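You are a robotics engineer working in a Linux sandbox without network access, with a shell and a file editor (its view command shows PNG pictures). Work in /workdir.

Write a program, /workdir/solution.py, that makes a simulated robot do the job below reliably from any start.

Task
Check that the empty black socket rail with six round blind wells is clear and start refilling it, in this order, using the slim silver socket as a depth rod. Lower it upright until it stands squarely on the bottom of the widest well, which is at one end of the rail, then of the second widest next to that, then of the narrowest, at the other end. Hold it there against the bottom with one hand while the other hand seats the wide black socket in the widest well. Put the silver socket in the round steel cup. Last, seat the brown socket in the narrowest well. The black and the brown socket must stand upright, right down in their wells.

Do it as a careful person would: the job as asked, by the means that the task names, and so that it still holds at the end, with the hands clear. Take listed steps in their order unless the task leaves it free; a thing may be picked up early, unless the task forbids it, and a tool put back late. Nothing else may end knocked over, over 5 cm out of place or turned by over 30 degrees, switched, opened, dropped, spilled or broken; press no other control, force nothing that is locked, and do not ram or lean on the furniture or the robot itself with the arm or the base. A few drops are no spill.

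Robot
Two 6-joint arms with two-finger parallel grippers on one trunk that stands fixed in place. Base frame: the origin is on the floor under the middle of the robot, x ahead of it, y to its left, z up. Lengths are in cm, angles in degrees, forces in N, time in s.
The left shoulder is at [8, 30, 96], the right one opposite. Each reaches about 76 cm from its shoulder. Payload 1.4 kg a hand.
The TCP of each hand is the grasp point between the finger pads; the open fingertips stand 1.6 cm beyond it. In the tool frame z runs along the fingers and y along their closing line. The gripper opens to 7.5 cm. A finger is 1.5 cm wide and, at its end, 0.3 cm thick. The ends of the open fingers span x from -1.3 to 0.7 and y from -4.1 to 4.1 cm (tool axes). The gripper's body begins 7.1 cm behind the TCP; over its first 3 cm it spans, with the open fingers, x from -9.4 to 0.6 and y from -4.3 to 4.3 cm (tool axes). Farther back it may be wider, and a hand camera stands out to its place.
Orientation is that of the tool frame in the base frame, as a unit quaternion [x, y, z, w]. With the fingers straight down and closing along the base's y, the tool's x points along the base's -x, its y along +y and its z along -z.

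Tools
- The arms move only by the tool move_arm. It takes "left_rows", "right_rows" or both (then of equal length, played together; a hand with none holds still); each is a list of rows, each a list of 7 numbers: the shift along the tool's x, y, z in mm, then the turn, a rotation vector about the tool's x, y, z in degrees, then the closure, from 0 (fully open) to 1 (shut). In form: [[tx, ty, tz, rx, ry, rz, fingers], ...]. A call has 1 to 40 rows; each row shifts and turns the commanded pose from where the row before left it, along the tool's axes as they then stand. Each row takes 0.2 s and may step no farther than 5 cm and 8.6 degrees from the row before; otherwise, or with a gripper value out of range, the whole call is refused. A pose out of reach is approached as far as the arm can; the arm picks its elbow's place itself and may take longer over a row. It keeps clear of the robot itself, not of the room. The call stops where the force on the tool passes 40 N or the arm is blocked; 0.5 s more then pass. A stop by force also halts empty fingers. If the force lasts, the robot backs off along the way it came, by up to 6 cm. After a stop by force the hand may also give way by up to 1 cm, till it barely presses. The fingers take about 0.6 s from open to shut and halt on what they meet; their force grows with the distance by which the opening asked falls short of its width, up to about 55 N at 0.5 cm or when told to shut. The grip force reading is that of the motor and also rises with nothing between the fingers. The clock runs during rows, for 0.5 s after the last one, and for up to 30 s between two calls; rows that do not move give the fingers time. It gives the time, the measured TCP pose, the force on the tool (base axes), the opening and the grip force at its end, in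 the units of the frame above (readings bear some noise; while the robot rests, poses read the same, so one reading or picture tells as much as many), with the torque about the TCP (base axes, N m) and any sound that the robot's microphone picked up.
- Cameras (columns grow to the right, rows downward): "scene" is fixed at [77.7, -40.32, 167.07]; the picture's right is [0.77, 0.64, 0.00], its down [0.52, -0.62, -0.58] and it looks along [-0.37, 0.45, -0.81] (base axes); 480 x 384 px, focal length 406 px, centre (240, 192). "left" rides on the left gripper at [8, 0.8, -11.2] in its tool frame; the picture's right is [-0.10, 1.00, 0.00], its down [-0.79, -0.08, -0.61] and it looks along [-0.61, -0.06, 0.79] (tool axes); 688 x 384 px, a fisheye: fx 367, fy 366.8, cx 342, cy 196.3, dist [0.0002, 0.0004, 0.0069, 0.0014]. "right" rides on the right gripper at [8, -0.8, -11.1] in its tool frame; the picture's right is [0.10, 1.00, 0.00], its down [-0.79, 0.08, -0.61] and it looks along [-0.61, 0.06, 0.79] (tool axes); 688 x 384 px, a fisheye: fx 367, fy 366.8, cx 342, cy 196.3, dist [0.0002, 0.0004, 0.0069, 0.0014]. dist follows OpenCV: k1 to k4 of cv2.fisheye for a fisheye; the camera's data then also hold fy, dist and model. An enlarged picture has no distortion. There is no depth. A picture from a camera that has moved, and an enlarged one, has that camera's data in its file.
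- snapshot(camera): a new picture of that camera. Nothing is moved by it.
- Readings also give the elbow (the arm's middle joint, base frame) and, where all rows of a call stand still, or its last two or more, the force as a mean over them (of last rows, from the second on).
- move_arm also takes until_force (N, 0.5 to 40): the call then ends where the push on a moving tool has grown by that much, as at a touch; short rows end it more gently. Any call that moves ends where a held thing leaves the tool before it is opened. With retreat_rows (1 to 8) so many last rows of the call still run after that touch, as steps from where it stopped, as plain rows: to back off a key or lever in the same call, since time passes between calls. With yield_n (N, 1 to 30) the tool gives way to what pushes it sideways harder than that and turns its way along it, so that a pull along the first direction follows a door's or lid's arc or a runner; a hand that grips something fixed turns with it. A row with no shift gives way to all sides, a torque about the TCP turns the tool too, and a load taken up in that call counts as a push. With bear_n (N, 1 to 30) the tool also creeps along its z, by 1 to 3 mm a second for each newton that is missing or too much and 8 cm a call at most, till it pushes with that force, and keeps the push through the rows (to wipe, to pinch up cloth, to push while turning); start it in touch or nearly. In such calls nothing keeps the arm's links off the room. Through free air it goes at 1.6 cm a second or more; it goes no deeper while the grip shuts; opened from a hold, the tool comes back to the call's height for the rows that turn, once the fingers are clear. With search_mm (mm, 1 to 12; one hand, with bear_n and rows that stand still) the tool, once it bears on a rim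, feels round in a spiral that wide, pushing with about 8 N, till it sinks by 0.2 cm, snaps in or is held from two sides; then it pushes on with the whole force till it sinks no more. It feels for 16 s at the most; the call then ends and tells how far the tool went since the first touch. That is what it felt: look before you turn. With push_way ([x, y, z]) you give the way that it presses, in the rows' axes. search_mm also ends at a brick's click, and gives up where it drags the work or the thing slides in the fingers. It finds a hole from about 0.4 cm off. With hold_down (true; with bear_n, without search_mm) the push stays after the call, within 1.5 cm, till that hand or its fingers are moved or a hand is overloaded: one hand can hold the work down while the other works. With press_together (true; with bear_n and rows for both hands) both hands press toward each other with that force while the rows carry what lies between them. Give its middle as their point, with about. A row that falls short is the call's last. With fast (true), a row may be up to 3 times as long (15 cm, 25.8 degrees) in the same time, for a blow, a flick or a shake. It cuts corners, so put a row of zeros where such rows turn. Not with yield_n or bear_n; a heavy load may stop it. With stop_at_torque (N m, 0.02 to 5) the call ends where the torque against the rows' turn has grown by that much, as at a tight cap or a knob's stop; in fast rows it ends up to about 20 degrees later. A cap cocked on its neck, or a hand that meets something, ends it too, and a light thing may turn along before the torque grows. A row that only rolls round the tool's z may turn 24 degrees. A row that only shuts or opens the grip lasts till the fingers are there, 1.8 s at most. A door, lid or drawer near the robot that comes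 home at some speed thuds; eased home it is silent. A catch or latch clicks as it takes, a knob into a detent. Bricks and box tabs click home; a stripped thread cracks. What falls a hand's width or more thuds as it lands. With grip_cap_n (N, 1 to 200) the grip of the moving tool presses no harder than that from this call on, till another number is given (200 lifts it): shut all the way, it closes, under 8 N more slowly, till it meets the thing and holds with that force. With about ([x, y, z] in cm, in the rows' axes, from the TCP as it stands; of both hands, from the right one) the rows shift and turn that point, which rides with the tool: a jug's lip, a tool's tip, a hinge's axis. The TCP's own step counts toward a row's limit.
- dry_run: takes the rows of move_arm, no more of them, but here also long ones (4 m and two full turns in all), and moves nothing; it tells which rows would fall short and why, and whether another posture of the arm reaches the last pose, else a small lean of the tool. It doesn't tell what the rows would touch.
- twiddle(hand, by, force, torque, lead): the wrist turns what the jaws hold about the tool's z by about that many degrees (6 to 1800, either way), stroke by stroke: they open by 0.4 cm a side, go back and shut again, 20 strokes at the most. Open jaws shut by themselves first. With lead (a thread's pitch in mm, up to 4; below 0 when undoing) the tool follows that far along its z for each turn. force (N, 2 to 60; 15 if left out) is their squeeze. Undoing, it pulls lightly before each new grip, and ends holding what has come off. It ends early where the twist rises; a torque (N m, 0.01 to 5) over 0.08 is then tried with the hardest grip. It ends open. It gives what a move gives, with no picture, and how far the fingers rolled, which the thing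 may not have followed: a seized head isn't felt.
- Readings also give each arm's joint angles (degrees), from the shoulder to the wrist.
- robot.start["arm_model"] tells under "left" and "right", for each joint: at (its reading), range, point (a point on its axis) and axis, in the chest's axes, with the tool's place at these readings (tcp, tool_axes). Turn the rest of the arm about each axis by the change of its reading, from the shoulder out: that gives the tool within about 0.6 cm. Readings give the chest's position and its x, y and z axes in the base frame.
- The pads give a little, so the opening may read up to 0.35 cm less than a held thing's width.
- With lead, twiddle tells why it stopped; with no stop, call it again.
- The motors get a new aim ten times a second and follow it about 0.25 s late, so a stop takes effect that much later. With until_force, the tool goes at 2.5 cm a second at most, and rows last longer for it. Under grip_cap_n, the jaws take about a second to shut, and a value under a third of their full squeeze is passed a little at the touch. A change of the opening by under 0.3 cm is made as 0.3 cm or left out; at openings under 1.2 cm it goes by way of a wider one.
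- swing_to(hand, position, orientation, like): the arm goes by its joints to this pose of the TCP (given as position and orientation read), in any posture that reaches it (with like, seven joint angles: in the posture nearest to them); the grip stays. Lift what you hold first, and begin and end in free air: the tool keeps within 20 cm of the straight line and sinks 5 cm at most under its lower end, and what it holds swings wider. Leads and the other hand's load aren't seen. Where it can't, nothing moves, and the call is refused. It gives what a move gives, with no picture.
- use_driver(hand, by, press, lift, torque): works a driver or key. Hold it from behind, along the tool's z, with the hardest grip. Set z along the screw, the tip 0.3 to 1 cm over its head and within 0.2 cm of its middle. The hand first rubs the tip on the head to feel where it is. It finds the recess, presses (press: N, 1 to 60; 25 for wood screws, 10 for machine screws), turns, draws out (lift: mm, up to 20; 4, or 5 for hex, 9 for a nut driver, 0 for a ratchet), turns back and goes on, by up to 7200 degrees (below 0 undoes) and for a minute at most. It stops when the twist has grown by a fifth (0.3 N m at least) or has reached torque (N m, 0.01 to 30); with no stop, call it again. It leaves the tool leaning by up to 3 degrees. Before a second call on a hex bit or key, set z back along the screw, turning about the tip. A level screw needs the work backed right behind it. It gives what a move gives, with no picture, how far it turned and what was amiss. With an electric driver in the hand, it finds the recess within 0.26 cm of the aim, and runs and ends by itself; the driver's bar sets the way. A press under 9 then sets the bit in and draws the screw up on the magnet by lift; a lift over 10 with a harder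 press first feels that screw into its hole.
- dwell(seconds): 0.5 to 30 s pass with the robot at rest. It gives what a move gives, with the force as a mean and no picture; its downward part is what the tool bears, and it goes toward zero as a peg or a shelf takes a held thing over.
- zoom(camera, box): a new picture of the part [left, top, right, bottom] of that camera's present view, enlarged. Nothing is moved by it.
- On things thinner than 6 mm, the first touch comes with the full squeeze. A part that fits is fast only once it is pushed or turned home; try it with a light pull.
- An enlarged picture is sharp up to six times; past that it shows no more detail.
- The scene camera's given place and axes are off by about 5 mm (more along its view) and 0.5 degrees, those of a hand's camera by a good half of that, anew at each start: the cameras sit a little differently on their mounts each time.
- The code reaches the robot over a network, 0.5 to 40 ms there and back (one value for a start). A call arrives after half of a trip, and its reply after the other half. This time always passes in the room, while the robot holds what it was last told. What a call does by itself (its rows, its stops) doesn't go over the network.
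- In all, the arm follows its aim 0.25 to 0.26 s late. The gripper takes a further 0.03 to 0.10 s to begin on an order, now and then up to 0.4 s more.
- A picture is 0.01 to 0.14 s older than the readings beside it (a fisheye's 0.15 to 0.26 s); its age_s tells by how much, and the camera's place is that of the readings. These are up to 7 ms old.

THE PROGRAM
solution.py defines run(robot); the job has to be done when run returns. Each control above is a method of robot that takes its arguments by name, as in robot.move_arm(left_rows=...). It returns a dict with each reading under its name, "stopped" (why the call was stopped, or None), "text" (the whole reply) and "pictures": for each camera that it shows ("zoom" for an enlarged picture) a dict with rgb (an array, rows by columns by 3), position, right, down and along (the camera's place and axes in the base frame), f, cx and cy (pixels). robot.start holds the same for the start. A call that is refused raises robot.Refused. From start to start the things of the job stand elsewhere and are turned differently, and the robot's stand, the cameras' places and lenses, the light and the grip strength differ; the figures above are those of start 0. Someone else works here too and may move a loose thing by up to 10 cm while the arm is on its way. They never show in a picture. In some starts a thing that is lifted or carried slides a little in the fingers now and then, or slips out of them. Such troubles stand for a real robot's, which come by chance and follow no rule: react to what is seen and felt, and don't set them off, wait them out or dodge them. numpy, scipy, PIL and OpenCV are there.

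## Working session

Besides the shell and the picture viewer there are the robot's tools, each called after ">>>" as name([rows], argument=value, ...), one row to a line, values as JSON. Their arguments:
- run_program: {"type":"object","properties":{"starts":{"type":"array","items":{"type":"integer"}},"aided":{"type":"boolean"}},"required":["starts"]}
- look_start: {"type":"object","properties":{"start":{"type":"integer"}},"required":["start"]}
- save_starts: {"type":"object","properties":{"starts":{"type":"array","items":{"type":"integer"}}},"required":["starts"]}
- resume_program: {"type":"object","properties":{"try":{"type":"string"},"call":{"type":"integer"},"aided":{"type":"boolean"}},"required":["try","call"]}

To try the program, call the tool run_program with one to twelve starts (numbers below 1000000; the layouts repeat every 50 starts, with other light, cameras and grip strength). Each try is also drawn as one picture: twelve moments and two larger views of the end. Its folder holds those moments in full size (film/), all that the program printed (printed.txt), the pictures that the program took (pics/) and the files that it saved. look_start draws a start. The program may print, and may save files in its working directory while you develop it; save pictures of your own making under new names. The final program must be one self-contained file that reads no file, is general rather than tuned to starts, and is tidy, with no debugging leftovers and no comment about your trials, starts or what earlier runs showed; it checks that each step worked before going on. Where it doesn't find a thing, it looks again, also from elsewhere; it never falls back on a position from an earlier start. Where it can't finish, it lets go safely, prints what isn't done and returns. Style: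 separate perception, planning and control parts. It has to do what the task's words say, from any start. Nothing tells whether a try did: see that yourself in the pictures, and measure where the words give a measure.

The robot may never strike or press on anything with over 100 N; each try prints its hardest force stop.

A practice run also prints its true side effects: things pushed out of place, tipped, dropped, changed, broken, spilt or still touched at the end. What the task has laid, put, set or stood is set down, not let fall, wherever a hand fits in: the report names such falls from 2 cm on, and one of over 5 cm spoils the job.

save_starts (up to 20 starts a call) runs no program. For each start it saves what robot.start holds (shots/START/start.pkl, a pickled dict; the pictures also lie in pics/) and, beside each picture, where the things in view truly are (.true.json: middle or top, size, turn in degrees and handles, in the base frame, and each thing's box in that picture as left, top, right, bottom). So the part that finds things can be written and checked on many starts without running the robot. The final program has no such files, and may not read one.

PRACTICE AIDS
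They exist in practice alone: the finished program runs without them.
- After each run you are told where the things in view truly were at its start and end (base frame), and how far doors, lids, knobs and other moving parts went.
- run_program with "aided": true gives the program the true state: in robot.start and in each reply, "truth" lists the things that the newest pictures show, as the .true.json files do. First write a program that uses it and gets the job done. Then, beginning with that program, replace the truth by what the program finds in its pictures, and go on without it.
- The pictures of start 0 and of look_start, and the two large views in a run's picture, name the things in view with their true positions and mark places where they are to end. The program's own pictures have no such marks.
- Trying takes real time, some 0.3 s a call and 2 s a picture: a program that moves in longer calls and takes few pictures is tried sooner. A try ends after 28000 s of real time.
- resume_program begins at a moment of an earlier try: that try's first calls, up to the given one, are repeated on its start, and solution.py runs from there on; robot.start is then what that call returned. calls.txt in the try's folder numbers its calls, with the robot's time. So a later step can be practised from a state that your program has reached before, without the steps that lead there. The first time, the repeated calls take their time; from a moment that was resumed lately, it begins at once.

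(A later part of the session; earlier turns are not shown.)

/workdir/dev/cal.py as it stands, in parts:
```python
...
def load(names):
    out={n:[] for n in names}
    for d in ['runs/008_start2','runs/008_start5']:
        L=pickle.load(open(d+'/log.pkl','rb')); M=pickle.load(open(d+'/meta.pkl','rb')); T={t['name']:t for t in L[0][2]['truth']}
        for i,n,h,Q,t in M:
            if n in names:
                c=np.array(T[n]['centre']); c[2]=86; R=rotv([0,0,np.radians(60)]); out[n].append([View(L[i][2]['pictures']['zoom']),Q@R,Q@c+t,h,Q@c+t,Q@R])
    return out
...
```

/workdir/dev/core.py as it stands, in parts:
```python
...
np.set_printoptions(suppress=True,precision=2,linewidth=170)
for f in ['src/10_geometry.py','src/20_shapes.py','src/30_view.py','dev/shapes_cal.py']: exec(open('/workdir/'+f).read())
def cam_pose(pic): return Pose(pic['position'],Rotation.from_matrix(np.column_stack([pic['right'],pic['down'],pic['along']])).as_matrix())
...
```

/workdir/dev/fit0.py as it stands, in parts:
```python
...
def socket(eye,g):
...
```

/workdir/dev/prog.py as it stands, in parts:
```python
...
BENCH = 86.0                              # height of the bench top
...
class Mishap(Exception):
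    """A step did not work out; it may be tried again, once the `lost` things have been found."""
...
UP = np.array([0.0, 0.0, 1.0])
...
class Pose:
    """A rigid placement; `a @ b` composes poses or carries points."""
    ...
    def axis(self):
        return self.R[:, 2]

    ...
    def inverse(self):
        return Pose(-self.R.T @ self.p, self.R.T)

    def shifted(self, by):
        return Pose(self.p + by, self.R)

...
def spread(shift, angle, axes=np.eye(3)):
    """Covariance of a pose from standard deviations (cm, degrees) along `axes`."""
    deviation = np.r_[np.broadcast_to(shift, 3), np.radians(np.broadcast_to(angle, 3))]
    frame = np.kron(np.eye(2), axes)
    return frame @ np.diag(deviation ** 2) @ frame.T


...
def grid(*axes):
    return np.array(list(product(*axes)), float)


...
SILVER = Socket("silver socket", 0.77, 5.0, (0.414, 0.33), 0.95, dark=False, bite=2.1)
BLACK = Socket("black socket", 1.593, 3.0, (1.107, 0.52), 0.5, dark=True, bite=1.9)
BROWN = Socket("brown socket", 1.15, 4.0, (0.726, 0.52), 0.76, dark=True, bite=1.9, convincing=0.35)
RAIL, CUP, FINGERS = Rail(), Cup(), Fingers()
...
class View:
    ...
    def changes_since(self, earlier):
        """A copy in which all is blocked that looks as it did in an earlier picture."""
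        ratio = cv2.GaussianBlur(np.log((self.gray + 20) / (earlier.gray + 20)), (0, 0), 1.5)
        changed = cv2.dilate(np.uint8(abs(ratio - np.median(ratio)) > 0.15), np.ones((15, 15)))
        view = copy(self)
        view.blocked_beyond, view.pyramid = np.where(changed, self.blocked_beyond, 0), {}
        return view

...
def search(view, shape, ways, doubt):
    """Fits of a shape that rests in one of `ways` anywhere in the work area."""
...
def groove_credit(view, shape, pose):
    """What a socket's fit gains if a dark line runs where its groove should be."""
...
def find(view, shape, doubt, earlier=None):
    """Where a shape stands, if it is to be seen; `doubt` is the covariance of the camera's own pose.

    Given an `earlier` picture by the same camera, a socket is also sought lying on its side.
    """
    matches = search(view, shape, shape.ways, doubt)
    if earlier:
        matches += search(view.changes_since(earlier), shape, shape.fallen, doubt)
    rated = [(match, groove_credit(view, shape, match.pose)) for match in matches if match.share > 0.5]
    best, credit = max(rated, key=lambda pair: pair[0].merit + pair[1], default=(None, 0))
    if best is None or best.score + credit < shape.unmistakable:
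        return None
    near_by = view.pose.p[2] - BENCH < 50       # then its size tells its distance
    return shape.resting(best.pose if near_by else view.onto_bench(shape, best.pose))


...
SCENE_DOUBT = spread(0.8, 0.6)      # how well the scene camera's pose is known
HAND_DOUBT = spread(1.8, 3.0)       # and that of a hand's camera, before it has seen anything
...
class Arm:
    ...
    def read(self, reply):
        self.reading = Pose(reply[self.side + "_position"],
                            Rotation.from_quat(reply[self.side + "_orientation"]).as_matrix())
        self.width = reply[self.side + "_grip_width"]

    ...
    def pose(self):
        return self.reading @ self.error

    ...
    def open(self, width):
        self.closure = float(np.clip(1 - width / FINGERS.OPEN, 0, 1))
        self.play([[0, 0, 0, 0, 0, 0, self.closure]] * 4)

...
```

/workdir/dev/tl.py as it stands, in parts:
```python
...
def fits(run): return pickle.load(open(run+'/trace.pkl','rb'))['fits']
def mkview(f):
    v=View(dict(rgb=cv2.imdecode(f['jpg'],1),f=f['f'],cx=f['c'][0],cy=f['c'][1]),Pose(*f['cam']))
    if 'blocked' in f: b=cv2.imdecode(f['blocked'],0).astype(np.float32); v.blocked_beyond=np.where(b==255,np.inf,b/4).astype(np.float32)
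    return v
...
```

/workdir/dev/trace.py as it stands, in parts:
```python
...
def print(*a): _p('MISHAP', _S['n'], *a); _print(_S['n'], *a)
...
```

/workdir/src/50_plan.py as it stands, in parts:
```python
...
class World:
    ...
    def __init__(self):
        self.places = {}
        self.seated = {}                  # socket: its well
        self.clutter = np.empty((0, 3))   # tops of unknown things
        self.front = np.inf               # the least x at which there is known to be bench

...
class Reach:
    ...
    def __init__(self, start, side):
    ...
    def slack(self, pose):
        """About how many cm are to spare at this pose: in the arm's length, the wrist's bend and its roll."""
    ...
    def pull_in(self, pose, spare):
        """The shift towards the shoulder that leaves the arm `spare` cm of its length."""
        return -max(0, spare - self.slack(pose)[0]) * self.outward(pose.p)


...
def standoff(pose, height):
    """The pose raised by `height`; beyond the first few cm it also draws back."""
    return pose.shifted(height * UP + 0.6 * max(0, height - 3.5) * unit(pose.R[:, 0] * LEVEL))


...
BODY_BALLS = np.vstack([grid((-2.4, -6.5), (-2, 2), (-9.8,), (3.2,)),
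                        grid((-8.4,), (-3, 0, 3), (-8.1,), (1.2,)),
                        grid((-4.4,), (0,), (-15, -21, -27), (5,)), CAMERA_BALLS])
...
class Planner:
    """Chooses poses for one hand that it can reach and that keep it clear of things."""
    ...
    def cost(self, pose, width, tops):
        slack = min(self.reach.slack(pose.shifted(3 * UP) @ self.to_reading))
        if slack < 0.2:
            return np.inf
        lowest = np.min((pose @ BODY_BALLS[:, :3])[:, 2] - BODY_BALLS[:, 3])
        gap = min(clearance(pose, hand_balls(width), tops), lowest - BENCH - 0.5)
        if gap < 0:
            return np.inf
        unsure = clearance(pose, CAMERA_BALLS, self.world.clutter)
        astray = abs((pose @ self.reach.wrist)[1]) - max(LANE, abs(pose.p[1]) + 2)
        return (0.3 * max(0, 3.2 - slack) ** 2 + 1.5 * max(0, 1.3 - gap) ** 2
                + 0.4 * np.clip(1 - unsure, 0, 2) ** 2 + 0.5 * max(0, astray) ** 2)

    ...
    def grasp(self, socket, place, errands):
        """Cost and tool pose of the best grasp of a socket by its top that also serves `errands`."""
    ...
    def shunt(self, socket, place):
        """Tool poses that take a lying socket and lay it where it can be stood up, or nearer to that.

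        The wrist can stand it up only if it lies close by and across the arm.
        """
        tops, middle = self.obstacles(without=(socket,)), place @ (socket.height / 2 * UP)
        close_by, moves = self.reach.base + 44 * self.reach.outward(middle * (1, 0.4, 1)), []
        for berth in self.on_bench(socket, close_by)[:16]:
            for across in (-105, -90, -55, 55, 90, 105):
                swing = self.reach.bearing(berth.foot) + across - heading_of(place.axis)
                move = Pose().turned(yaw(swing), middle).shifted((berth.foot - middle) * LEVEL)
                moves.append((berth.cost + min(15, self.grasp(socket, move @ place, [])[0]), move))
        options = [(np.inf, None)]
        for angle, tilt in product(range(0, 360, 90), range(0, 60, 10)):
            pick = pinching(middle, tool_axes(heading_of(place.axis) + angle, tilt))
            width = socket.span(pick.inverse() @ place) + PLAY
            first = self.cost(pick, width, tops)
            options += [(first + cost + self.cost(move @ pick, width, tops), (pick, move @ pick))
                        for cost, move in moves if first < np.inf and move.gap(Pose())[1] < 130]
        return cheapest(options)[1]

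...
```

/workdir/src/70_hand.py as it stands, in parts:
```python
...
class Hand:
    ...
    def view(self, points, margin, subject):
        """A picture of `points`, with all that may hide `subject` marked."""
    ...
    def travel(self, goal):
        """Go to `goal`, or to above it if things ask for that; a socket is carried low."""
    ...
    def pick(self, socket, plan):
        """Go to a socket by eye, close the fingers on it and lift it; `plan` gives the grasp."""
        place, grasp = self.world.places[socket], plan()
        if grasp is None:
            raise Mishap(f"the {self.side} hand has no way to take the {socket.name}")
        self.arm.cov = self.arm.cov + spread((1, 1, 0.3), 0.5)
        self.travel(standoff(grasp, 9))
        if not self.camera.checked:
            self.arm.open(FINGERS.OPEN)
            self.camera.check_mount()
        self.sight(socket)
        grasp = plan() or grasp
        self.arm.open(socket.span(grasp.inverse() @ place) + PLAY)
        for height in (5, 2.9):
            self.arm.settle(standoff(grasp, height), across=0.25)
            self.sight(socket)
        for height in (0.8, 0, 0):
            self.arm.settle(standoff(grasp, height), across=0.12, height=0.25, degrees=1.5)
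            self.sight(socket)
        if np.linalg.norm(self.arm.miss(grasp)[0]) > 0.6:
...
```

View /workdir/dev/a.png

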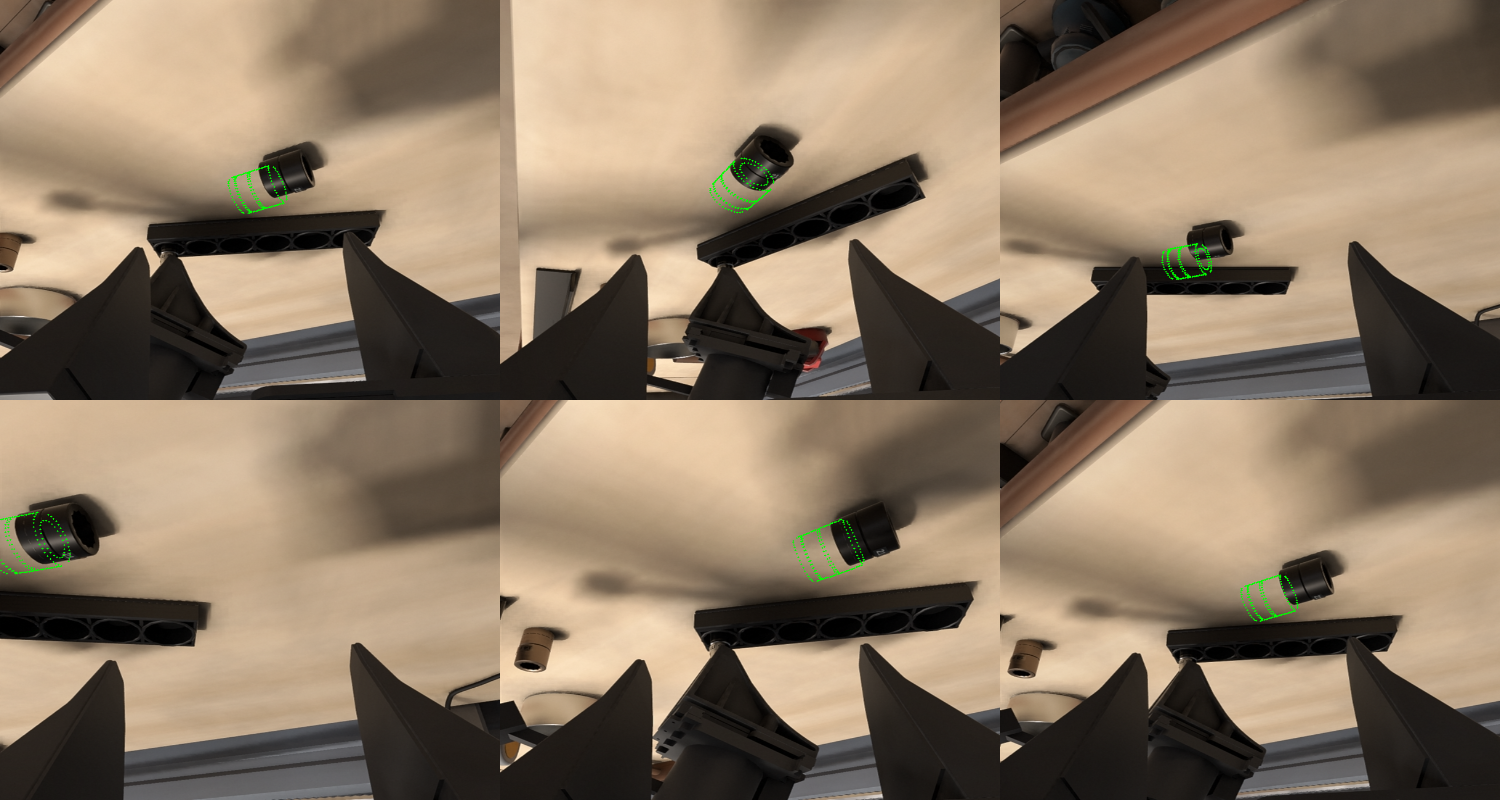

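```bash
cd /workdir; cat dev/prog.py; cat dev/build.sh; cat > /tmp/v.py <<'E'
import sys; sys.path.insert(0,'/workdir/dev'); from tl import *
import os
for run in sorted(glob.glob('runs/02[3-9]*')+glob.glob('runs/03*')):
    if not os.path.exists(run+'/trace.pkl'): continue
    F=[f for f in fits(run) if f['kind']=='survey' and f['cam'][0][2]<130]
    L=open(run+'/trace.txt').read().split('\n')
    for f in F[:7]:
        v=mkview(f)
        l=[l for l in L if l.strip().startswith(f"{f['n']} find")][0]
        sh=[s for s in (SILVER,BLACK,BROWN,RAIL,CUP) if s.name in l][0]
        if not sh.fallen: continue
        t=f['truth'].get(N[sh.name]); t0=time.time()
        out=[]
        for ways in (sh.ways, sh.fallen):
            ms=[m for m in search(v,sh,ways,HAND_DOUBT) if m.share>.5]
            if not ms: out.append('none'); continue
            m=max(ms,key=lambda m:m.merit+groove_credit(v,sh,m.pose)); c=groove_credit(v,sh,m.pose)
            out.append(f'{m.pose@(sh.height/2*UP)} ax {m.pose.axis.round(2)} mer {m.merit+c:.2f} sc {m.score+c:.2f}')
        print(run[5:],f['n'],sh.name[:6],t and (t['centre'],t['tilt']),'| up',out[0],'| lie',out[1],f'{time.time()-t0:.0f}s',flush=True)
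E
timeout 570 python3 /tmp/v.py
```

```text
"""Sound three wells of the socket rail with the silver socket, then seat two sockets.

The arms are soft and their readings are a centimetre or two off, so all fine work is done
by eye. Each thing has a model of its edges, which is fitted to enlarged pictures. The scene
camera finds the things; a hand's camera then tells where that hand, and the socket in it,
truly are in relation to them. Touch is felt as a hand that stops following its command.

Lengths are in cm, in the base frame unless another is named.
"""
from collections import namedtuple
from contextlib import suppress
from copy import copy
from itertools import product

import cv2
import numpy as np
from scipy.ndimage import gaussian_filter1d
from scipy.spatial.transform import Rotation

BENCH = 86.0                              # height of the bench top
WORK_AREA = ((28, 88), (-46, 42))         # the part of it that is searched, in x and y


class Mishap(Exception):
    """A step did not work out; it may be tried again, once the `lost` things have been found."""

    def __init__(self, text, *lost):
        super().__init__(text)
        self.lost = list(lost)


# ======================================================================
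# Geometry
# ======================================================================

UP = np.array([0.0, 0.0, 1.0])
LEVEL = np.array([1.0, 1.0, 0.0])


def unit(v):
    return np.asarray(v, float) / (np.linalg.norm(v) + 1e-12)


def turn(v):
    """Rotation matrix of a rotation vector (radians)."""
    return cv2.Rodrigues(np.asarray(v, float))[0]


def yaw(degrees):
    return turn(np.radians(degrees) * UP)


def heading_of(v):
    return np.degrees(np.arctan2(v[1], v[0]))


def turn_vector(R):
    return Rotation.from_matrix(R).as_rotvec()


def turn_onto(a, b):
    """The least rotation that takes direction a to direction b."""
    axis = np.cross(unit(a), unit(b))
    return turn(unit(axis) * np.arctan2(np.linalg.norm(axis), unit(a) @ unit(b)))


def degrees_between(a, b):
    return np.degrees(np.arccos(np.clip(unit(a) @ unit(b), -1, 1)))


class Pose:
    """A rigid placement; `a @ b` composes poses or carries points."""

    def __init__(self, p=(0, 0, 0), R=np.eye(3)):
        self.p, self.R = np.array(p, float), np.array(R, float)

    def __matmul__(self, other):
        if isinstance(other, Pose):
            return Pose(self.R @ other.p + self.p, self.R @ other.R)
        return np.asarray(other, float) @ self.R.T + self.p

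    @property
    def axis(self):
        return self.R[:, 2]

    @property
    def lean(self):
        return degrees_between(self.axis, UP)

    @property
    def lying(self):
        return self.lean > 50

    def inverse(self):
        return Pose(-self.R.T @ self.p, self.R.T)

    def shifted(self, by):
        return Pose(self.p + by, self.R)

    def turned(self, R, about):
        return Pose(about + R @ (self.p - about), R @ self.R)

    def towards(self, other, share):
        swing = turn_vector(other.R @ self.R.T)
        return Pose(self.p + share * (other.p - self.p), turn(share * swing) @ self.R)

    def gap(self, other):
        """Distance (cm) and angle (degrees) to another pose."""
        return (np.linalg.norm(other.p - self.p),
                np.degrees(np.linalg.norm(turn_vector(other.R @ self.R.T))))


def spread(shift, angle, axes=np.eye(3)):
    """Covariance of a pose from standard deviations (cm, degrees) along `axes`."""
    deviation = np.r_[np.broadcast_to(shift, 3), np.radians(np.broadcast_to(angle, 3))]
    frame = np.kron(np.eye(2), axes)
    return frame @ np.diag(deviation ** 2) @ frame.T


def circle(radius, height, count=16):
    angle = np.linspace(0, 2 * np.pi, count, endpoint=False)
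    return np.c_[radius * np.cos(angle), radius * np.sin(angle), np.full(count, height)]


def grid(*axes):
    return np.array(list(product(*axes)), float)


# ======================================================================
# Perception: what the things look like
# ======================================================================
# A shape's frame lies in the middle of its foot, z up. edges(eye) samples the edges seen
# from `eye`, one row each: place, direction, outward side, sign and weight. Sign 1 means
# that the outward side is the brighter one, 0 that it may be either.

ON_ITS_SIDE = turn([0, np.pi / 2, 0])


class Shape:
    grain = 0.1          # finest detail that a search for it uses
    convincing = 0.42    # least score at which a fit of it is believed where it is expected
    unmistakable = 0.57  # and in a search of the whole work area
    ways = [Pose()]      # how it may stand on a spot
    fallen = []          # and how it may lie there
    repeats = ()         # shifts after which it looks much the same

    def resting(self, pose):
        """The pose near this one in which it rests on the bench."""
        axis, height = (pose.axis * LEVEL, self.radius) if self.fallen and pose.lying else (UP, 0)
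        return Pose(pose.p * LEVEL + (BENCH + height) * UP, turn_onto(pose.axis, axis) @ pose.R)


def straight(a, b, outward, count, sign, weight):
    a, b = np.asarray(a, float), np.asarray(b, float)
    share = (np.arange(count)[:, None] + 0.5) / count
    return np.hstack([a + share * (b - a),
                      np.tile(np.r_[unit(b - a), outward, sign, weight], (count, 1))])


def curved(centre, radius, bearing, half_angle, outward, count, sign, weight):
    """Samples of a level arc; `outward` None is away from its centre."""
    angle = bearing + half_angle * (2 * np.arange(count) + 1 - count) / count
    radial = np.c_[np.cos(angle), np.sin(angle), 0 * angle]
    outward = radial if outward is None else np.tile(outward, (count, 1))
    return np.hstack([centre + radius * radial, np.cross(UP, radial), outward,
                      np.tile([sign, weight], (count, 1))])


def flanks(eye, radius, low, high, count, sign, weight):
    """The two straight outlines of an upright cylinder."""
    bearing = np.arctan2(eye[1], eye[0])
    half = np.arccos(min(1.0, radius / np.hypot(*eye[:2])))
    sides = [np.array([np.cos(a), np.sin(a), 0]) for a in (bearing - half, bearing + half)]
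    return np.vstack([straight(radius * s + low * UP, radius * s + high * UP, s, count, sign, weight)
                      for s in sides])


class Socket(Shape):
    """A socket: a dark bore in each end, a band round its middle and a groove near its foot."""

    def __init__(self, name, radius, height, bores, groove, dark, bite, convincing=Shape.convincing):
        self.name, self.radius, self.height, self.convincing = name, radius, height, convincing
        self.bores, self.groove, self.sign = bores, groove, int(dark)
        self.bite = bite     # how far the fingers reach down from its top
        self.tops = self.corners = np.vstack([circle(radius, height), circle(radius, 0)])
        self.fallen = [Pose(R=yaw(angle)) @ Pose((-height / 2, 0, radius), ON_ITS_SIDE)
                       for angle in range(0, 360, 15)]
        self.end_for_end = Pose(height * UP, turn([np.pi, 0, 0]))

    def span(self, grip):
        """Its size between the fingers, when it has the pose `grip` in the tool frame."""
        return self.height if abs(grip.axis[1]) > 0.7 else 2 * self.radius

    def edges(self, eye):
        near = np.arctan2(eye[1], eye[0])
        far = near + np.pi
        r, h = self.radius, self.height

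        def arc(height, radius, bearing, outward, sign, weight):
            return curved(height * UP, radius, bearing, 1.25, outward, 16, sign, weight)

        rows = [flanks(eye, r, 0.1, h - 0.15, 28, self.sign, 1),
                arc(0.0, r - 0.015, near if eye[2] > 0 else far, -UP, self.sign, 1),
                arc(h - 0.02, r - 0.06, far if eye[2] > h else near, UP, self.sign, 1),
                arc(h - 0.09, r, near, UP, 0, 0.6),
                arc(h / 2 + 0.05, r, near, UP, 0, 0.5),
                arc(h / 2 - 0.09, r, near, UP, 0, 0.5),
                arc(self.groove + 0.04, r, near, UP, 1, 0.5),
                arc(self.groove - 0.04, r, near, -UP, 1, 0.5)]
        for bore, level, beyond in zip(self.bores, (h - 0.08, 0), (eye[2] - h, -eye[2])):
            if beyond > 0.2 * np.hypot(*eye[:2]):
                rows.append(curved(level * UP, bore, near, np.pi, None, 24, 1, 0.5 if self.sign else 1.5))
        return np.vstack(rows)


class Rail(Shape):
    """The rail; its x runs from the narrowest well to the widest."""

    name = "socket rail"
    grain = 0.25
    ways = [Pose(R=yaw(angle)) for angle in range(0, 360, 6)]
    repeats = ((-3.3, 0, 0), (3.3, 0, 0))
    FLOOR, RIM = 0.4, 2.23
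    WELLS = ((8.008, 1.709), (4.365, 1.584), (0.917, 1.522),
             (-2.401, 1.459), (-5.527, 1.334), (-8.465, 1.275))     # place along it, radius
    corners = grid((-10.05, 10.05), (-2.05, 2.05), (0, RIM))
    tops = grid(np.linspace(-10, 10, 21), (-2, 0, 2), (RIM,))

    def bottom(self, well):
        return np.array([self.WELLS[well][0], 0, self.FLOOR])

    def edges(self, eye):
        signs = np.array([(1, 1, 1), (-1, 1, 1), (-1, -1, 1), (1, -1, 1)])
        faces = np.array([(0, 1, 0), (-1, 0, 0), (0, -1, 0), (1, 0, 0)])
        top, foot = signs * (10.044, 2.032, 2.111), signs * (9.935, 1.977, -0.05)
        facing = np.sum(faces * (eye - top), 1) > 0
        rows = [curved(np.array([along, 0, self.RIM]), radius, 0, np.pi, None, 32, 1, 0.7)
                for along, radius in self.WELLS]
        for k, face in enumerate(faces):
            ends, long = [k, (k + 1) % 4], k % 2 == 0
            count = 60 if long else 12
            if facing[k]:
                rows.append(straight(*foot[ends], face - UP, count, 1, 0.6))
                rows.append(straight(*top[ends], face, count, 0, 0.5))
            else:
                rows.append(straight(*top[ends], face + UP, count, 1, 1 if long else 0.2))
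            if facing[k] != facing[k - 1]:
                rows.append(straight(top[k] - 1.6 * UP, top[k], face + faces[k - 1], 10, 1, 1.5))
        return np.vstack(rows)


class Cup(Shape):
    name = "steel cup"
    grain, convincing, unmistakable = 0.2, 0.38, 0.48
    FLOOR, RIM, RADIUS = 0.25, 5.0, 5.0
    tops = circle(4.92, RIM, 60)
    corners = np.vstack([circle(5, 0), circle(5, RIM)])

    def edges(self, eye):
        near = np.arctan2(eye[1], eye[0])
        return np.vstack([curved(4.91 * UP, 4.99, near + np.pi, 1.45, None, 50, 1, 1),
                          curved(4.96 * UP, 4.844, near, 1.5, None, 50, 1, 1),
                          curved(0.03 * UP, 4.79, near, 1.1, -UP, 40, 0, 0.5),
                          flanks(eye, 4.96, 0.4, 4.7, 16, 0, 0.7)])


class Fingers(Shape):
    """The gripper, in the tool frame; edges() are those of the fully open fingers."""

    OPEN = 7.5
    corners = grid((-3, 0.6), (-4.4, 4.4), (-1.5, 1.6))

    def edges(self, eye):
        rows = []
        for side in (-1, 1):
            inner, flip = np.array([0, side * self.OPEN / 2, 0]), np.array([1, side, 1])
            for a, b, outward, count, weight in (
                    ((0.6, 0.3, 1.35), (0.6, 0.63, -0.5), (0, 1, 0), 20, 1),
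                    ((-0.93, 0.03, 1.35), (-3.02, 0.03, -1.5), (0, -1, 0), 20, 1),
                    ((0.6, 0.08, 1.54), (0.6, 0.18, 1.54), (1, 0, 1), 3, 2)):
                rows.append(straight(inner + flip * a, inner + flip * b, flip * outward, count, 1, weight))
        return np.vstack(rows)

    @staticmethod
    def parts(width):
        """Corners of the convex parts that a hand's camera sees."""
        tip = [(0.6, 0, 1.6), (0.6, 0.27, 1.6), (-0.8, 0, 1.6),
               (0.6, 0, -0.8), (0.6, 0.7, -0.8), (-2.5, 0, -0.8)]
        root = tip[3:] + [(0.6, 0, -7), (0.6, 2.6, -4.5), (0.6, 2.6, -7), (-6.5, 0, -7)]
        fingers = [(np.array(part) + (0, width / 2, 0)) * (1, side, 1)
                   for part in (tip, root) for side in (-1, 1)]
        return fingers + [grid((-9.4, 0.6), (-4.5, 4.5), (-7.1, -10))]


SILVER = Socket("silver socket", 0.77, 5.0, (0.414, 0.33), 0.95, dark=False, bite=2.1)
BLACK = Socket("black socket", 1.593, 3.0, (1.107, 0.52), 0.5, dark=True, bite=1.9)
BROWN = Socket("brown socket", 1.15, 4.0, (0.726, 0.52), 0.76, dark=True, bite=1.9, convincing=0.35)
RAIL, CUP, FINGERS = Rail(), Cup(), Fingers()
WIDEST, SECOND, NARROWEST = 0, 1, 5


# ======================================================================
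# Perception: fitting shapes to pictures
# ======================================================================

Contour = namedtuple("Contour", "points pixels normals sign weight share")
Hint = namedtuple("Hint", "response pose")
Belief = namedtuple("Belief", "pose cov pivot")     # cov: of a shift, and a turn about pivot
Match = namedtuple("Match", "pose cov score share merit")

EVIDENCE = 150.0      # as how many independent edge points a whole outline counts


class View:
    """An undistorted picture, the place of its camera and what blocks its sight."""

    def __init__(self, picture, pose):
        self.pose, self.f, self.rgb = pose, picture["f"], picture["rgb"]
        self.centre = np.array([picture["cx"], picture["cy"]]) - 0.5
        self.gray = self.rgb @ np.float32([0, 0.3, 0.7])      # brown and bench differ most in blue
        self.size = np.array(self.gray.shape[::-1])
        self.blocked_beyond = np.full(self.gray.shape, np.inf, np.float32)
        self.pyramid = {}

    def project(self, points):
        local = self.pose.inverse() @ points
        depth = np.maximum(local[..., 2], 0.1)
        return self.centre + self.f * local[..., :2] / depth[..., None], depth

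    def pixels_per_cm(self, point):
        return self.f / self.project(point)[1]

    def sees(self, points):
        pixels, depth = self.project(points)
        seen = (pixels > 4).all(1) & (pixels < self.size - 5).all(1) & (depth > 1)
        column, row = pixels[seen].round().astype(int).T
        seen[seen] = depth[seen] < self.blocked_beyond[row, column]
        return seen

    def onto_bench(self, shape, pose):
        """The pose slid along the line of sight until the shape rests on the bench."""
        sight = pose.p - self.pose.p
        return pose.shifted(sight * (shape.resting(pose).p - pose.p)[2] / sight[2])

    def block(self, corners, depth=None):
        """Mark the hull of `corners` as hiding all that lies beyond `depth`."""
        pixels, depths = self.project(corners)
        if depths.min() < 1:
            return
        hull = cv2.convexHull(np.clip(pixels, -9000, 9000).round().astype(np.int32))
        mask = cv2.fillConvexPoly(np.zeros(self.gray.shape, np.uint8), hull, 1)
        cv2.polylines(mask, [hull], True, 1, int(4 + 0.1 * self.f / depths.mean()))
        depth = depths.mean() if depth is None else depth
        self.blocked_beyond[mask > 0] = np.minimum(self.blocked_beyond[mask > 0], depth)
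        self.pyramid = {}

    def changes_since(self, earlier):
        """A copy in which all is blocked that looks as it did in an earlier picture."""
        ratio = cv2.GaussianBlur(np.log((self.gray + 20) / (earlier.gray + 20)), (0, 0), 1.5)
< truncated lines 360-1347 >
...orld.bottom(well) - 0.15 * self.arm.reach.outward(self.arm.pose.p)
            self.arm.sink(self.arm.pose.shifted(aim - self.arm.pose @ self.arm.tip), self.PRESS)
        return self.stands_in(well)

    def seat(self, well):
        """Put the held socket down in a well."""
        socket = self.held
        self.lower_into(well, 0.5)
        self.release()
        self.world.seat(socket, well)
        self.arm.rise(3.5)
        if not self.look_into(well, socket)[1]:
            raise Mishap(f"the {socket.name} does not stand right down in its well")

    def stand(self, berths):
        """Stand the held socket on the bench."""
        socket = self.held
        goal = self.approach(berths, None, 0)[1]
        if self.arm.sink(goal(0), 0.7, 0.3, -2.5) > 1.2:
            raise Mishap(f"something is in the way of the {socket.name}")
        self.feel_grip()
        self.release()
        self.arm.rise(3)
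        self.sight(socket)

    def set_aside(self):
        """Stand the held socket in a free spot; if it isn't held for that, lay it down."""
        berths = self.planner.on_bench(self.held, self.source, self.LEANS)
        if self.planner.toll(self.held, self.grip.pose, [berths]) < np.inf:
            return self.stand(berths)
        self.let_down()
        raise Mishap(f"the {self.side} hand had to lay its socket down")

    def stand_up(self, socket):
        """Stand a fallen socket up, or else lay it so that this becomes possible."""
        place = self.world.places[socket]
        errands = [self.planner.on_bench(socket, place.p, self.LEANS)]
        if self.planner.grasp(socket, place, errands)[0] < 8:
            self.take(socket, errands)
            self.withdraw()
            return self.set_aside()
        poses = self.planner.shunt(socket, place)
        self.pick(socket, lambda: poses and poses[0])
        self.travel(poses[1])
        self.let_down()

    def put_in_cup(self):
        socket = self.held
        berth, goal = self.approach(self.planner.in_cup(), CUP, CUP.RIM)
        self.arm.settle(goal(CUP.RIM + 0.5), across=0.2)
        self.sight(CUP)
        self.arm.settle(goal(berth.foot[2] - BENCH + 1.5), across=0.2)
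        self.arm.sink(goal(berth.foot[2] - BENCH), 0.7, 0.2, 0.1 if berth.drop else -1.5)
        self.feel_grip()
        off = self.arm.pose @ self.arm.tip - berth.foot
        if np.hypot(*off[:2]) > 1.2 or off[2] > 1.2:
            raise Mishap(f"the {socket.name} does not get down into the cup")
        self.release()
        self.withdraw(ABOVE_ALL + 2.5)
        self.sight(CUP if berth.lean or berth.drop else socket)      # it may have tipped out of sight


# ======================================================================
# The job
# ======================================================================

class Job:
    """The steps of the job, each tried again after a mishap and a new look round."""

    TRIES = 6

    def __init__(self, robot):
        self.robot, self.world = robot, World()
        left, right = self.hands = [Hand(robot, side, self.world) for side in ("left", "right")]
        left.arm.other, right.arm.other = right.arm, left.arm
        self.filler, self.holder = left, right
        self.first_scene = None
        self.loose = [RAIL, CUP, BLACK, BROWN, SILVER]      # things that have to be kept track of
        self.to_do = [("find the things", self.prepare),
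                      ("sound the widest well", lambda: self.sound(WIDEST)),
                      ("sound the second widest well", lambda: self.sound(SECOND)),
                      ("sound the narrowest well", self.sound_narrowest),
                      ("seat the black socket while the silver one is held down", self.seat_black),
                      ("put the silver socket in the cup", self.put_away),
                      ("seat the brown socket", self.seat_brown)]

    # ----- looking round -----

    def lookouts(self, hand, shape):
        """Pictures by a hand's camera: of where a thing was last, then of the hand's side of the bench."""
        side = hand.arm.reach.base[1]
        spots = [((x, share * side, BENCH), 0) for x, share in ((46, 0.5), (62, 0.5), (52, 0), (66, -0.2))]
        if shape in self.world.places:
            spots = [(self.world.places[shape].p, slant) for slant in (0, 30, -30)] + spots
        for spot, slant in spots:
            view = hand.survey(np.array(spot), slant, shape)
            if view:
                yield view, HAND_DOUBT, [shape]

    def viewpoints(self, hands, missing, scene):
        """Ever new pictures for as long as things are `missing`, and what to look for in each."""
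        yield scene, SCENE_DOUBT, self.loose
        for hand in hands:
            if hand.held:
                hand.set_aside()
            for shape in list(missing):
                for lookout in self.lookouts(hand, shape):
                    yield lookout
                    if shape not in missing:
                        break
            hand.park()
        for swing in (0, 50):
            for hand in hands:
                hand.park(swing)
            yield scene_view(self.robot), SCENE_DOUBT, self.loose

    def look_round(self, hands, needed, scene, handled=None):
        """Find the loose things anew, first in the picture `scene`, until those `needed` are seen."""
        settled = [hand.held for hand in self.hands] + list(self.world.seated)
        missing = [shape for shape in self.loose if shape in needed and shape not in settled]
        for view, doubt, shapes in self.viewpoints(hands, missing, scene):
            for shape in shapes:
                earlier = self.first_scene if shape is handled and doubt is SCENE_DOUBT else None
                place = None if shape in settled else find(view, shape, doubt, earlier)
                if place:
                    self.world.put(shape, place)
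                    missing[:] = [other for other in missing if other is not shape]
                if place or shape is RAIL and shape in self.world.places:     # lest it be taken for a socket
                    view.block(self.world.places[shape] @ shape.corners, None if shape is CUP else 0)
            if not missing:
                return
        raise Mishap("not to be seen: " + ", ".join(shape.name for shape in missing), *missing)

    def recover(self, hand, socket, lost):
        """After a mishap: get clear, see where things are, and stand `socket` up if it has fallen."""
        hand.back_off()
        if socket in self.loose and RAIL not in lost:
            hand.look_in_rail(socket)
        for _ in range(5):
            needed = [shape for shape in lost + [socket] if not self.world.in_cup(shape)]
            self.look_round([hand], needed, scene_view(self.robot), socket)
            if self.world.in_cup(socket) or not self.world.places.get(socket, Pose()).lying:
                return
            hand.park()
            hand.stand_up(socket)
            hand.park()
        raise Mishap(f"the {socket.name} can't be stood up")

    def attempt(self, hand, socket, action):
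        """Carry out `action`, in which `hand` works with `socket`; after a mishap, look and try again."""
        lost = None
        for left in reversed(range(self.TRIES)):
            try:
                if lost is not None:
                    self.recover(hand, socket, lost)
                return action()
            except Mishap as mishap:
                print(f"Mishap: {mishap}.")
                lost = mishap.lost
                if not left:
                    raise

    # ----- steps -----

    def prepare(self):
        for hand in self.hands:
            self.attempt(hand, None, hand.get_ready)
        scene = self.first_scene = scene_view(self.robot)
        self.look_round(self.hands, self.loose, scene)
        for shape, place in self.world.places.items():
            scene.block(place @ shape.corners, 0)
        self.world.clutter = clutter(scene)
        self.world.front = min(place.p[0] for place in self.world.places.values())
        if self.world.bottom(WIDEST)[1] < self.world.bottom(NARROWEST)[1]:
            self.holder, self.filler = self.hands
        self.attempt(self.holder, None, self.holder.park)

    def sound(self, well):
        hand = self.filler

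        def action():
            hand.fetch(SILVER, [hand.planner.in_well(WIDEST), hand.planner.in_well(SECOND)])
            hand.sound(well)
        self.attempt(hand, SILVER, action)

    def holder_errands(self):
        return [self.holder.planner.in_well(NARROWEST), self.holder.planner.in_cup()]

    def hand_over(self):
        """Stand the silver socket where the other hand can take it."""
        def cost(foot):
            return min(20, self.holder.planner.grasp(SILVER, Pose(foot), self.holder_errands())[0])

        hand = self.filler
        if hand.held or cost(self.world.places[SILVER].p) == 20:
            hand.fetch(SILVER, [])
            berths = hand.planner.on_bench(SILVER, hand.source * (1, 0.5, 1))[:6]
            hand.stand([berth._replace(cost=berth.cost + cost(berth.foot)) for berth in berths])
        hand.park()

    def hold(self):
        """See to it that the silver socket is held against the bottom of the narrowest well."""
        hand = self.holder
        if not hand.keeps_down(NARROWEST):
            hand.fetch(SILVER, self.holder_errands())
            hand.sound(NARROWEST)

    def sound_narrowest(self):
        self.attempt(self.filler, SILVER, self.hand_over)
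        self.attempt(self.holder, SILVER, self.hold)

    def seat(self, hand, socket, well, beforehand=None):
        def action():
            if self.world.seated.get(socket) == well and hand.look_into(well, socket)[1]:
                return
            hand.fetch(socket, [hand.planner.in_well(well)])
            if beforehand:
                beforehand()
            hand.seat(well)
        self.attempt(hand, socket, action)
        self.loose.remove(socket)
        self.attempt(hand, None, hand.park)

    def seat_black(self):
        self.seat(self.filler, BLACK, WIDEST, lambda: self.attempt(self.holder, SILVER, self.hold))

    def put_away(self):
        hand = self.holder

        def action():
            if not self.world.in_cup(SILVER):
                hand.fetch(SILVER, [hand.planner.in_cup()])
                hand.put_in_cup()
        self.attempt(hand, SILVER, action)
        self.loose.remove(SILVER)

    def seat_brown(self):
        self.seat(self.holder, BROWN, NARROWEST)

    def work(self):
        while self.to_do:
            self.to_do[0][1]()
            del self.to_do[0]


def run(robot):
    job = Job(robot)
    try:
        job.work()
    except (Mishap, robot.Refused, np.linalg.LinAlgError) as failure:
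        for hand in job.hands:
            hand.give_up()
        print(f"Gave up ({failure}). Not done: " + "; ".join(name for name, _ in job.to_do) + ".")
#!/bin/bash
cd /workdir; cat src/*.py > dev/prog.py
if [ "$1" = final ]; then cp dev/prog.py solution.py; else cat dev/prog.py dev/trace.py $1 > solution.py; fi
python3 -c "import ast;ast.parse(open('solution.py').read())" && wc -l dev/prog.py
023_start0 422 black  ([49.7, 22.4, 87.5], 90) | up [58.872  4.742 87.662] ax [0.04 0.03 1.  ] mer 0.33 sc 0.34 | lie [50.365 22.219 86.592] ax [-0.97 -0.24  0.01] mer 0.66 sc 0.66 26s
023_start0 425 black  ([49.7, 22.4, 87.5], 90) | up [49.945 21.996 87.284] ax [0.02 0.04 1.  ] mer 0.51 sc 0.52 | lie [49.823 21.967 87.344] ax [-0.97 -0.25  0.  ] mer 0.70 sc 0.71 20s
023_start0 428 black  ([49.7, 22.4, 87.5], 90) | up [57.554  7.181 88.471] ax [ 0.06 -0.    1.  ] mer 0.33 sc 0.34 | lie [50.241 22.152 86.513] ax [ 0.98  0.18 -0.07] mer 0.70 sc 0.72 33s
023_start0 431 black  ([49.7, 22.4, 87.5], 90) | up [48.673 -7.882 87.079] ax [ 0.03 -0.06  1.  ] mer 0.36 sc 0.37 | lie [49.887 22.289 87.354] ax [0.96 0.26 0.04] mer 0.65 sc 0.66 32s
023_start0 434 black  ([49.7, 22.4, 87.5], 90) | up [49.89  22.477 86.897] ax [0.06 0.04 1.  ] mer 0.37 sc 0.41 | lie [49.674 22.432 87.174] ax [-0.97 -0.25  0.02] mer 0.62 sc 0.67 23s
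023_start0 437 black  ([49.7, 22.4, 87.5], 90) | up [52.987 -7.692 87.544] ax [-0.01  0.04  1.  ] mer 0.39 sc 0.39 | lie [50.803 -4.499 90.132] ax [-0.49 -0.87 -0.02] mer 0.51 sc 0.54 28s
023_start3 214 brown  ([55.4, -22.4, 88.0], 0) | up [ 55.449 -22.756  87.779] ax [-0. -0.  1.] mer 0.90 sc 0.90 | lie [ 55.122 -22.793  88.23 ] ax [0.99 0.12 0.  ] mer 0.53 sc 0.55 24s
023_start3 235 black  ([92.4, -63.1, 2.1], 116) | up [ 59.799 -28.275  86.562] ax [ 0.04 -0.03  1.  ] mer 0.38 sc 0.39 | lie [49.567 -8.255 90.515] ax [-0.52 -0.85  0.03] mer 0.54 sc 0.61 29s
023_start3 238 black  ([88.6, -72.2, 1.5], 90) | up [61.101  2.903 86.33 ] ax [-0.02  0.01  1.  ] mer 0.30 sc 0.31 | lie [49.469 -8.731 89.885] ax [-0.46 -0.89  0.02] mer 0.55 sc 0.60 27s
023_start3 241 black  ([88.6, -72.2, 1.5], 90) | up [ 52.947 -48.713  88.917] ax [-0.02 -0.01  1.  ] mer 0.45 sc 0.55 | lie [ 60.209 -30.617  86.579] ax [-0.5   0.87  0.06] mer 0.48 sc 0.52 28s
023_start3 244 black  ([88.6, -72.2, 1.5], 90) | up [62.103  3.077 87.453] ax [-0.07 -0.06  1.  ] mer 0.32 sc 0.34 | lie [57.792  5.256 89.984] ax [-0.42 -0.91 -0.03] mer 0.55 sc 0.61 28s
023_start3 247 black  ([88.6, -72.2, 1.5], 90) | up [60.963 -1.455 86.794] ax [-0.    0.01  1.  ] mer 0.31 sc 0.32 | lie [56.79   4.985 91.639] ax [ 0.49  0.87 -0.01] mer 0.47 sc 0.56 19s
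023_start3 250 black  ([88.6, -72.2, 1.5], 90) | up [59.597 -5.321 86.03 ] ax [0.02 0.   1.  ] mer 0.28 sc 0.29 | lie [ 85.396 -44.345  85.872] ax [-0.87 -0.49  0.02] mer 0.47 sc 0.54 25s
023_start9 158 silver ([40.4, -3.9, 86.7], 90) | up [ 53.165 -10.875  89.34 ] ax [-0.05  0.07  1.  ] mer 0.48 sc 0.50 | lie [41.016 -3.226 85.776] ax [0.98 0.18 0.03] mer 0.90 sc 0.91 27s
023_start9 161 silver ([40.4, -3.9, 86.7], 90) | up [ 52.074 -11.568  89.935] ax [-0.09  0.02  1.  ] mer 0.45 sc 0.48 | lie [40.367 -2.521 86.915] ax [ 0.99  0.12 -0.05] mer 0.91 sc 0.94 31s
023_start9 164 silver ([40.4, -3.9, 86.7], 90) | up [ 76.277 -37.348  89.023] ax [-0.05  0.01  1.  ] mer 0.50 sc 0.51 | lie [40.533 -3.159 86.518] ax [ 0.99  0.16 -0.01] mer 0.86 sc 0.87 27s
023_start9 323 brown  ([45.7, -0.1, 87.1], 90) | up [42.442  4.901 88.911] ax [-0.04 -0.06  1.  ] mer 0.50 sc 0.51 | lie [46.994  0.677 87.876] ax [-0.9   0.43 -0.  ] mer 0.95 sc 0.96 27s
023_start9 326 brown  ([45.7, -0.1, 87.1], 90) | up [43.632  5.357 87.643] ax [-0.05 -0.06  1.  ] mer 0.53 sc 0.54 | lie [47.758  0.931 87.125] ax [-0.92  0.4   0.02] mer 0.85 sc 0.86 26s
023_start9 329 brown  ([45.7, -0.1, 87.1], 90) | up [42.162  5.736 88.683] ax [-0.03 -0.05  1.  ] mer 0.41 sc 0.42 | lie [46.437  0.781 87.829] ax [-0.9   0.43 -0.  ] mer 0.80 sc 0.80 31s
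023_start9 332 brown  ([45.7, -0.1, 87.1], 90) | up [55.545 -0.754 87.249] ax [ 0.01 -0.08  1.  ] mer 0.42 sc 0.44 | lie [45.333 -2.307 89.534] ax [-0.86  0.51 -0.07] mer 0.67 sc 0.71 30s
```

```bash
cd /workdir; grep -B1 -n "(inf, None)" runs/02[3-9]*/trace.txt runs/03*/trace.txt | grep -A1 "sight" | cut -c1-170 | head -30; grep -c "can't get where" runs/02[3-9]*/trace.txt runs/03*/trace.txt | grep -v ":0"; grep -n "text" src/*.py | head
```

```text
runs/030_start178/trace.txt-118-  282 sight l black  sc 0.77 sh 0.64 ppc  37 tipz 95.86 d [-2.19  0.04 -1.07] [-3.9  0.8  0.4] err [-1.5   0.44  0.7 ] [1.  0.8 2.1] 
runs/030_start178/trace.txt:119:  plan black socket [51.14  5.64 87.59] (inf, None)
runs/023_start12/trace.txt:2
runs/023_start9/trace.txt:2
runs/030_start178/trace.txt:3
src/00_head.py:11:from contextlib import suppress
src/00_head.py:27:    def __init__(self, text, *lost):
src/00_head.py:28:        super().__init__(text)
```

```bash
cd /workdir; cat > /tmp/c.py <<'E'
import pickle, numpy as np, re, glob, os
from scipy.spatial.transform import Rotation as Ro
np.set_printoptions(suppress=True, precision=2, linewidth=200)
res=[]
for run in sorted(glob.glob('runs/02[2-9]*')+glob.glob('runs/03*')):
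    if not os.path.exists(run+'/trace.pkl'): continue
    L=open(run+'/trace.txt').read().split('\n')
    M={n:o for n,_,_,o in pickle.load(open(run+'/trace.pkl','rb'))['moves']}
    last={}
    for l in L:
        m=re.match(r'\s*(\d+) sight (.) (\w+).*tipz ([\d.]+).*err \[(.*?)\] \[(.*?)\]',l)
        if not m or 'FAIL' in l: continue
        n=int(m[1]); side={'l':'left','r':'right'}[m[2]]
        while n not in M or side+'_orientation' not in M[n]: n-=1
        o=M[n]; R=Ro.from_quat(o[side+'_orientation']); e=np.array(m[5].split(),float); er=np.array(m[6].split(),float)
        if side in last:
            R1,e1,er1=last[side]; D=R*R1.inv(); a=np.degrees(D.magnitude())
            res.append((a,np.linalg.norm(D.apply(e1)-e),np.linalg.norm(e1-e),np.linalg.norm(e)))
        last[side]=(R,e,er)
r=np.array(res)
for lo,hi in ((0,5),(5,15),(15,30),(30,50),(50,80),(80,180)):
    k=r[(r[:,0]>=lo)&(r[:,0]<hi)]; print(lo,hi,len(k),'rms tool/base/zero',np.sqrt((k[:,1:]**2).mean(0)),'max',k[:,1:].max(0))
E
python3 /tmp/c.py
```

```text
0 5 3866 rms tool/base/zero [0.17 0.17 1.43] max [2.59 2.58 4.49]
5 15 330 rms tool/base/zero [0.56 0.54 1.45] max [2.66 2.56 3.36]
15 30 266 rms tool/base/zero [0.71 0.66 1.39] max [2.69 2.84 4.53]
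30 50 56 rms tool/base/zero [1.02 0.76 1.54] max [2.67 1.66 2.98]
50 80 16 rms tool/base/zero [1.25 0.97 1.25] max [3.06 2.85 2.88]
80 180 26 rms tool/base/zero [1.58 1.09 1.08] max [3.3  3.06 2.17]
```

```bash
cd /workdir; sed -i 's/np.linalg.norm(e)))/np.linalg.norm(e),np.linalg.norm(er1-er),np.linalg.norm(R1.apply(er1)-R.apply(er)),np.linalg.norm(er)))/' /tmp/c.py; python3 /tmp/c.py; grep -n "error" src/*.py dev/trace.py | cut -c1-170
```

```text
0 5 3866 rms tool/base/zero [0.17 0.17 1.43 0.38 0.39 3.52] max [2.59 2.58 4.49 4.87 4.84 8.74]
5 15 330 rms tool/base/zero [0.56 0.54 1.45 1.26 1.4  3.58] max [2.66 2.56 3.36 5.29 5.32 8.44]
15 30 266 rms tool/base/zero [0.71 0.66 1.39 1.33 1.69 3.86] max [2.69 2.84 4.53 4.6  4.75 8.11]
30 50 56 rms tool/base/zero [1.02 0.76 1.54 1.76 1.91 3.59] max [2.67 1.66 2.98 4.27 4.33 6.49]
50 80 16 rms tool/base/zero [1.25 0.97 1.25 2.53 1.96 2.9 ] max [3.06 2.85 2.88 5.28 4.32 4.96]
80 180 26 rms tool/base/zero [1.58 1.09 1.08 2.44 3.44 3.04] max [3.3  3.06 2.17 5.36 8.16 7.04]
src/50_plan.py:152:    def __init__(self, reach, world, error, other_hand):
src/50_plan.py:154:        self.to_reading = error.inverse()
src/60_arm.py:21:        self.error, self.cov = Pose(), self.UNSEEN
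src/60_arm.py:30:        return self.reading @ self.error
src/60_arm.py:37:        self.error, self.cov = self.reading.inverse() @ pose, cov
src/60_arm.py:40:        self.error, self.cov = Pose().towards(self.error, 0.6), self.UNSEEN
src/60_arm.py:72:        aim = goal @ self.error.inverse()
src/60_arm.py:78:        goal = goal.shifted(self.reach.pull_in(goal @ self.error.inverse(), 0))
src/70_hand.py:20:        return Planner(self.arm.reach, self.world, self.arm.error, self.arm.other.pose)
dev/trace.py:45:    _p(f'  {_S["n"]:3d} sight {h.side[0]} {shape.name[:6]} sc {m.score:.2f} sh {m.share:.2f} ppc {_S["v"].pixels_per_cm(m.pose.p):3.0f} tipz {(d @ h.arm.t
```

```bash
cd /workdir; cat > /tmp/e.py <<'E'
import sys; sys.path.insert(0,'/workdir/dev'); from ed import *
rep('src/60_arm.py',
('''        self.error, self.cov = Pose(), self.UNSEEN

''','''        self.error = Pose()              # of the readings: a shift in base axes, a turn in the tool's
        self.cov = self.UNSEEN

'''),
('''        return self.reading @ self.error

''','''        return Pose(self.reading.p + self.error.p, self.reading.R @ self.error.R)

    def as_read(self, pose):
        """What the readings say when the hand is truly at `pose`."""
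        return Pose(pose.p - self.error.p, pose.R @ self.error.R.T)

'''),
('self.error, self.cov = self.reading.inverse() @ pose, cov','self.error, self.cov = Pose(pose.p - self.reading.p, self.reading.R.T @ pose.R), cov'),
('aim = goal @ self.error.inverse()','aim = self.as_read(goal)'),
('pull_in(goal @ self.error.inverse(), 0)','pull_in(self.as_read(goal), 0)'))
rep('src/50_plan.py',
('''    def __init__(self, reach, world, error, other_hand):
        self.reach, self.world = reach, world
        self.to_reading = error.inverse()
''','''    def __init__(self, reach, world, as_read, other_hand):
        self.reach, self.world, self.as_read = reach, world, as_read
'''),
('self.reach.slack(pose.shifted(3 * UP) @ self.to_reading)','self.reach.slack(self.as_read(pose.shifted(3 * UP)))'),
('grid((-8.4,), (-3, 0, 3), (-8.1,), (1.2,))','grid((-8.4,), (-3, 0, 3), (-6.6,), (1.2,))'),
('moves.append((berth.cost + min(15, self.grasp(socket, move @ place, [])[0]), move))','moves.append((berth.cost + 2 * min(8, self.grasp(socket, move @ place, [])[0]), move))'))
rep('src/70_hand.py',
('Planner(self.arm.reach, self.world, self.arm.error, self.arm.other.pose)','Planner(self.arm.reach, self.world, self.arm.as_read, self.arm.other.pose)'),
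('''        place, grasp = self.world.places[socket], plan()
        if grasp is None:
            raise Mishap(f"the {self.side} hand has no way to take the {socket.name}")
        self.arm.cov = self.arm.cov + spread((1, 1, 0.3), 0.5)
        self.travel(standoff(grasp, 9))
''','''        def planned():
            pose = plan()
            if pose is None:
                raise Mishap(f"the {self.side} hand has no way to take the {socket.name}")
            return pose

        place = self.world.places[socket]
        self.arm.cov = self.arm.cov + spread((1, 1, 0.3), 0.5)
        self.travel(standoff(planned(), 9))
'''),
('grasp = plan() or grasp','grasp = planned()'))
rep('src/30_view.py',
('''    Given an `earlier` picture by the same camera, a socket is also sought lying on its side.
    """
    matches = search(view, shape, shape.ways, doubt)
    if earlier:
        matches += search(view.changes_since(earlier), shape, shape.fallen, doubt)
''','''    Given an `earlier` picture of the scene, a socket is also sought lying on its side.
    """
    near_by = view.pose.p[2] - BENCH < 50       # then a thing's size tells its distance
    matches = search(view, shape, shape.ways, doubt)
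    if earlier:
        fallen = search(view if near_by else view.changes_since(earlier), shape, shape.fallen, doubt)
        matches += [match for match in fallen if not near_by or match.pose.p[2] < BENCH + shape.radius + 2]
'''),
('''    near_by = view.pose.p[2] - BENCH < 50       # then its size tells its distance
    return shape''','''    return shape'''))
rep('src/80_job.py',
('TRIES = 6','TRIES = 8'),
('earlier = self.first_scene if shape is handled and doubt is SCENE_DOUBT else None','earlier = self.first_scene if shape is handled else None'))
E
python3 /tmp/e.py; dev/build.sh; grep -n "Planner(" dev/*.py | grep -v prog.py | cut -c1-150; awk 'length>110' dev/prog.py
```

```text
1608 dev/prog.py
dev/t_lying.py:11:        P=Planner(Reach(st,side),w,Pose(),Pose([29,-30 if side=='left' else 30,103],tool_axes(0,25)))
dev/t_plan.py:8:        L,R=[Planner(Reach(st,h),w,Pose(R=turn([0,np.radians(pitch),0])),Pose([29,y,103],tool_axes(0,25))) for h,y in(('left',-30),('r
```

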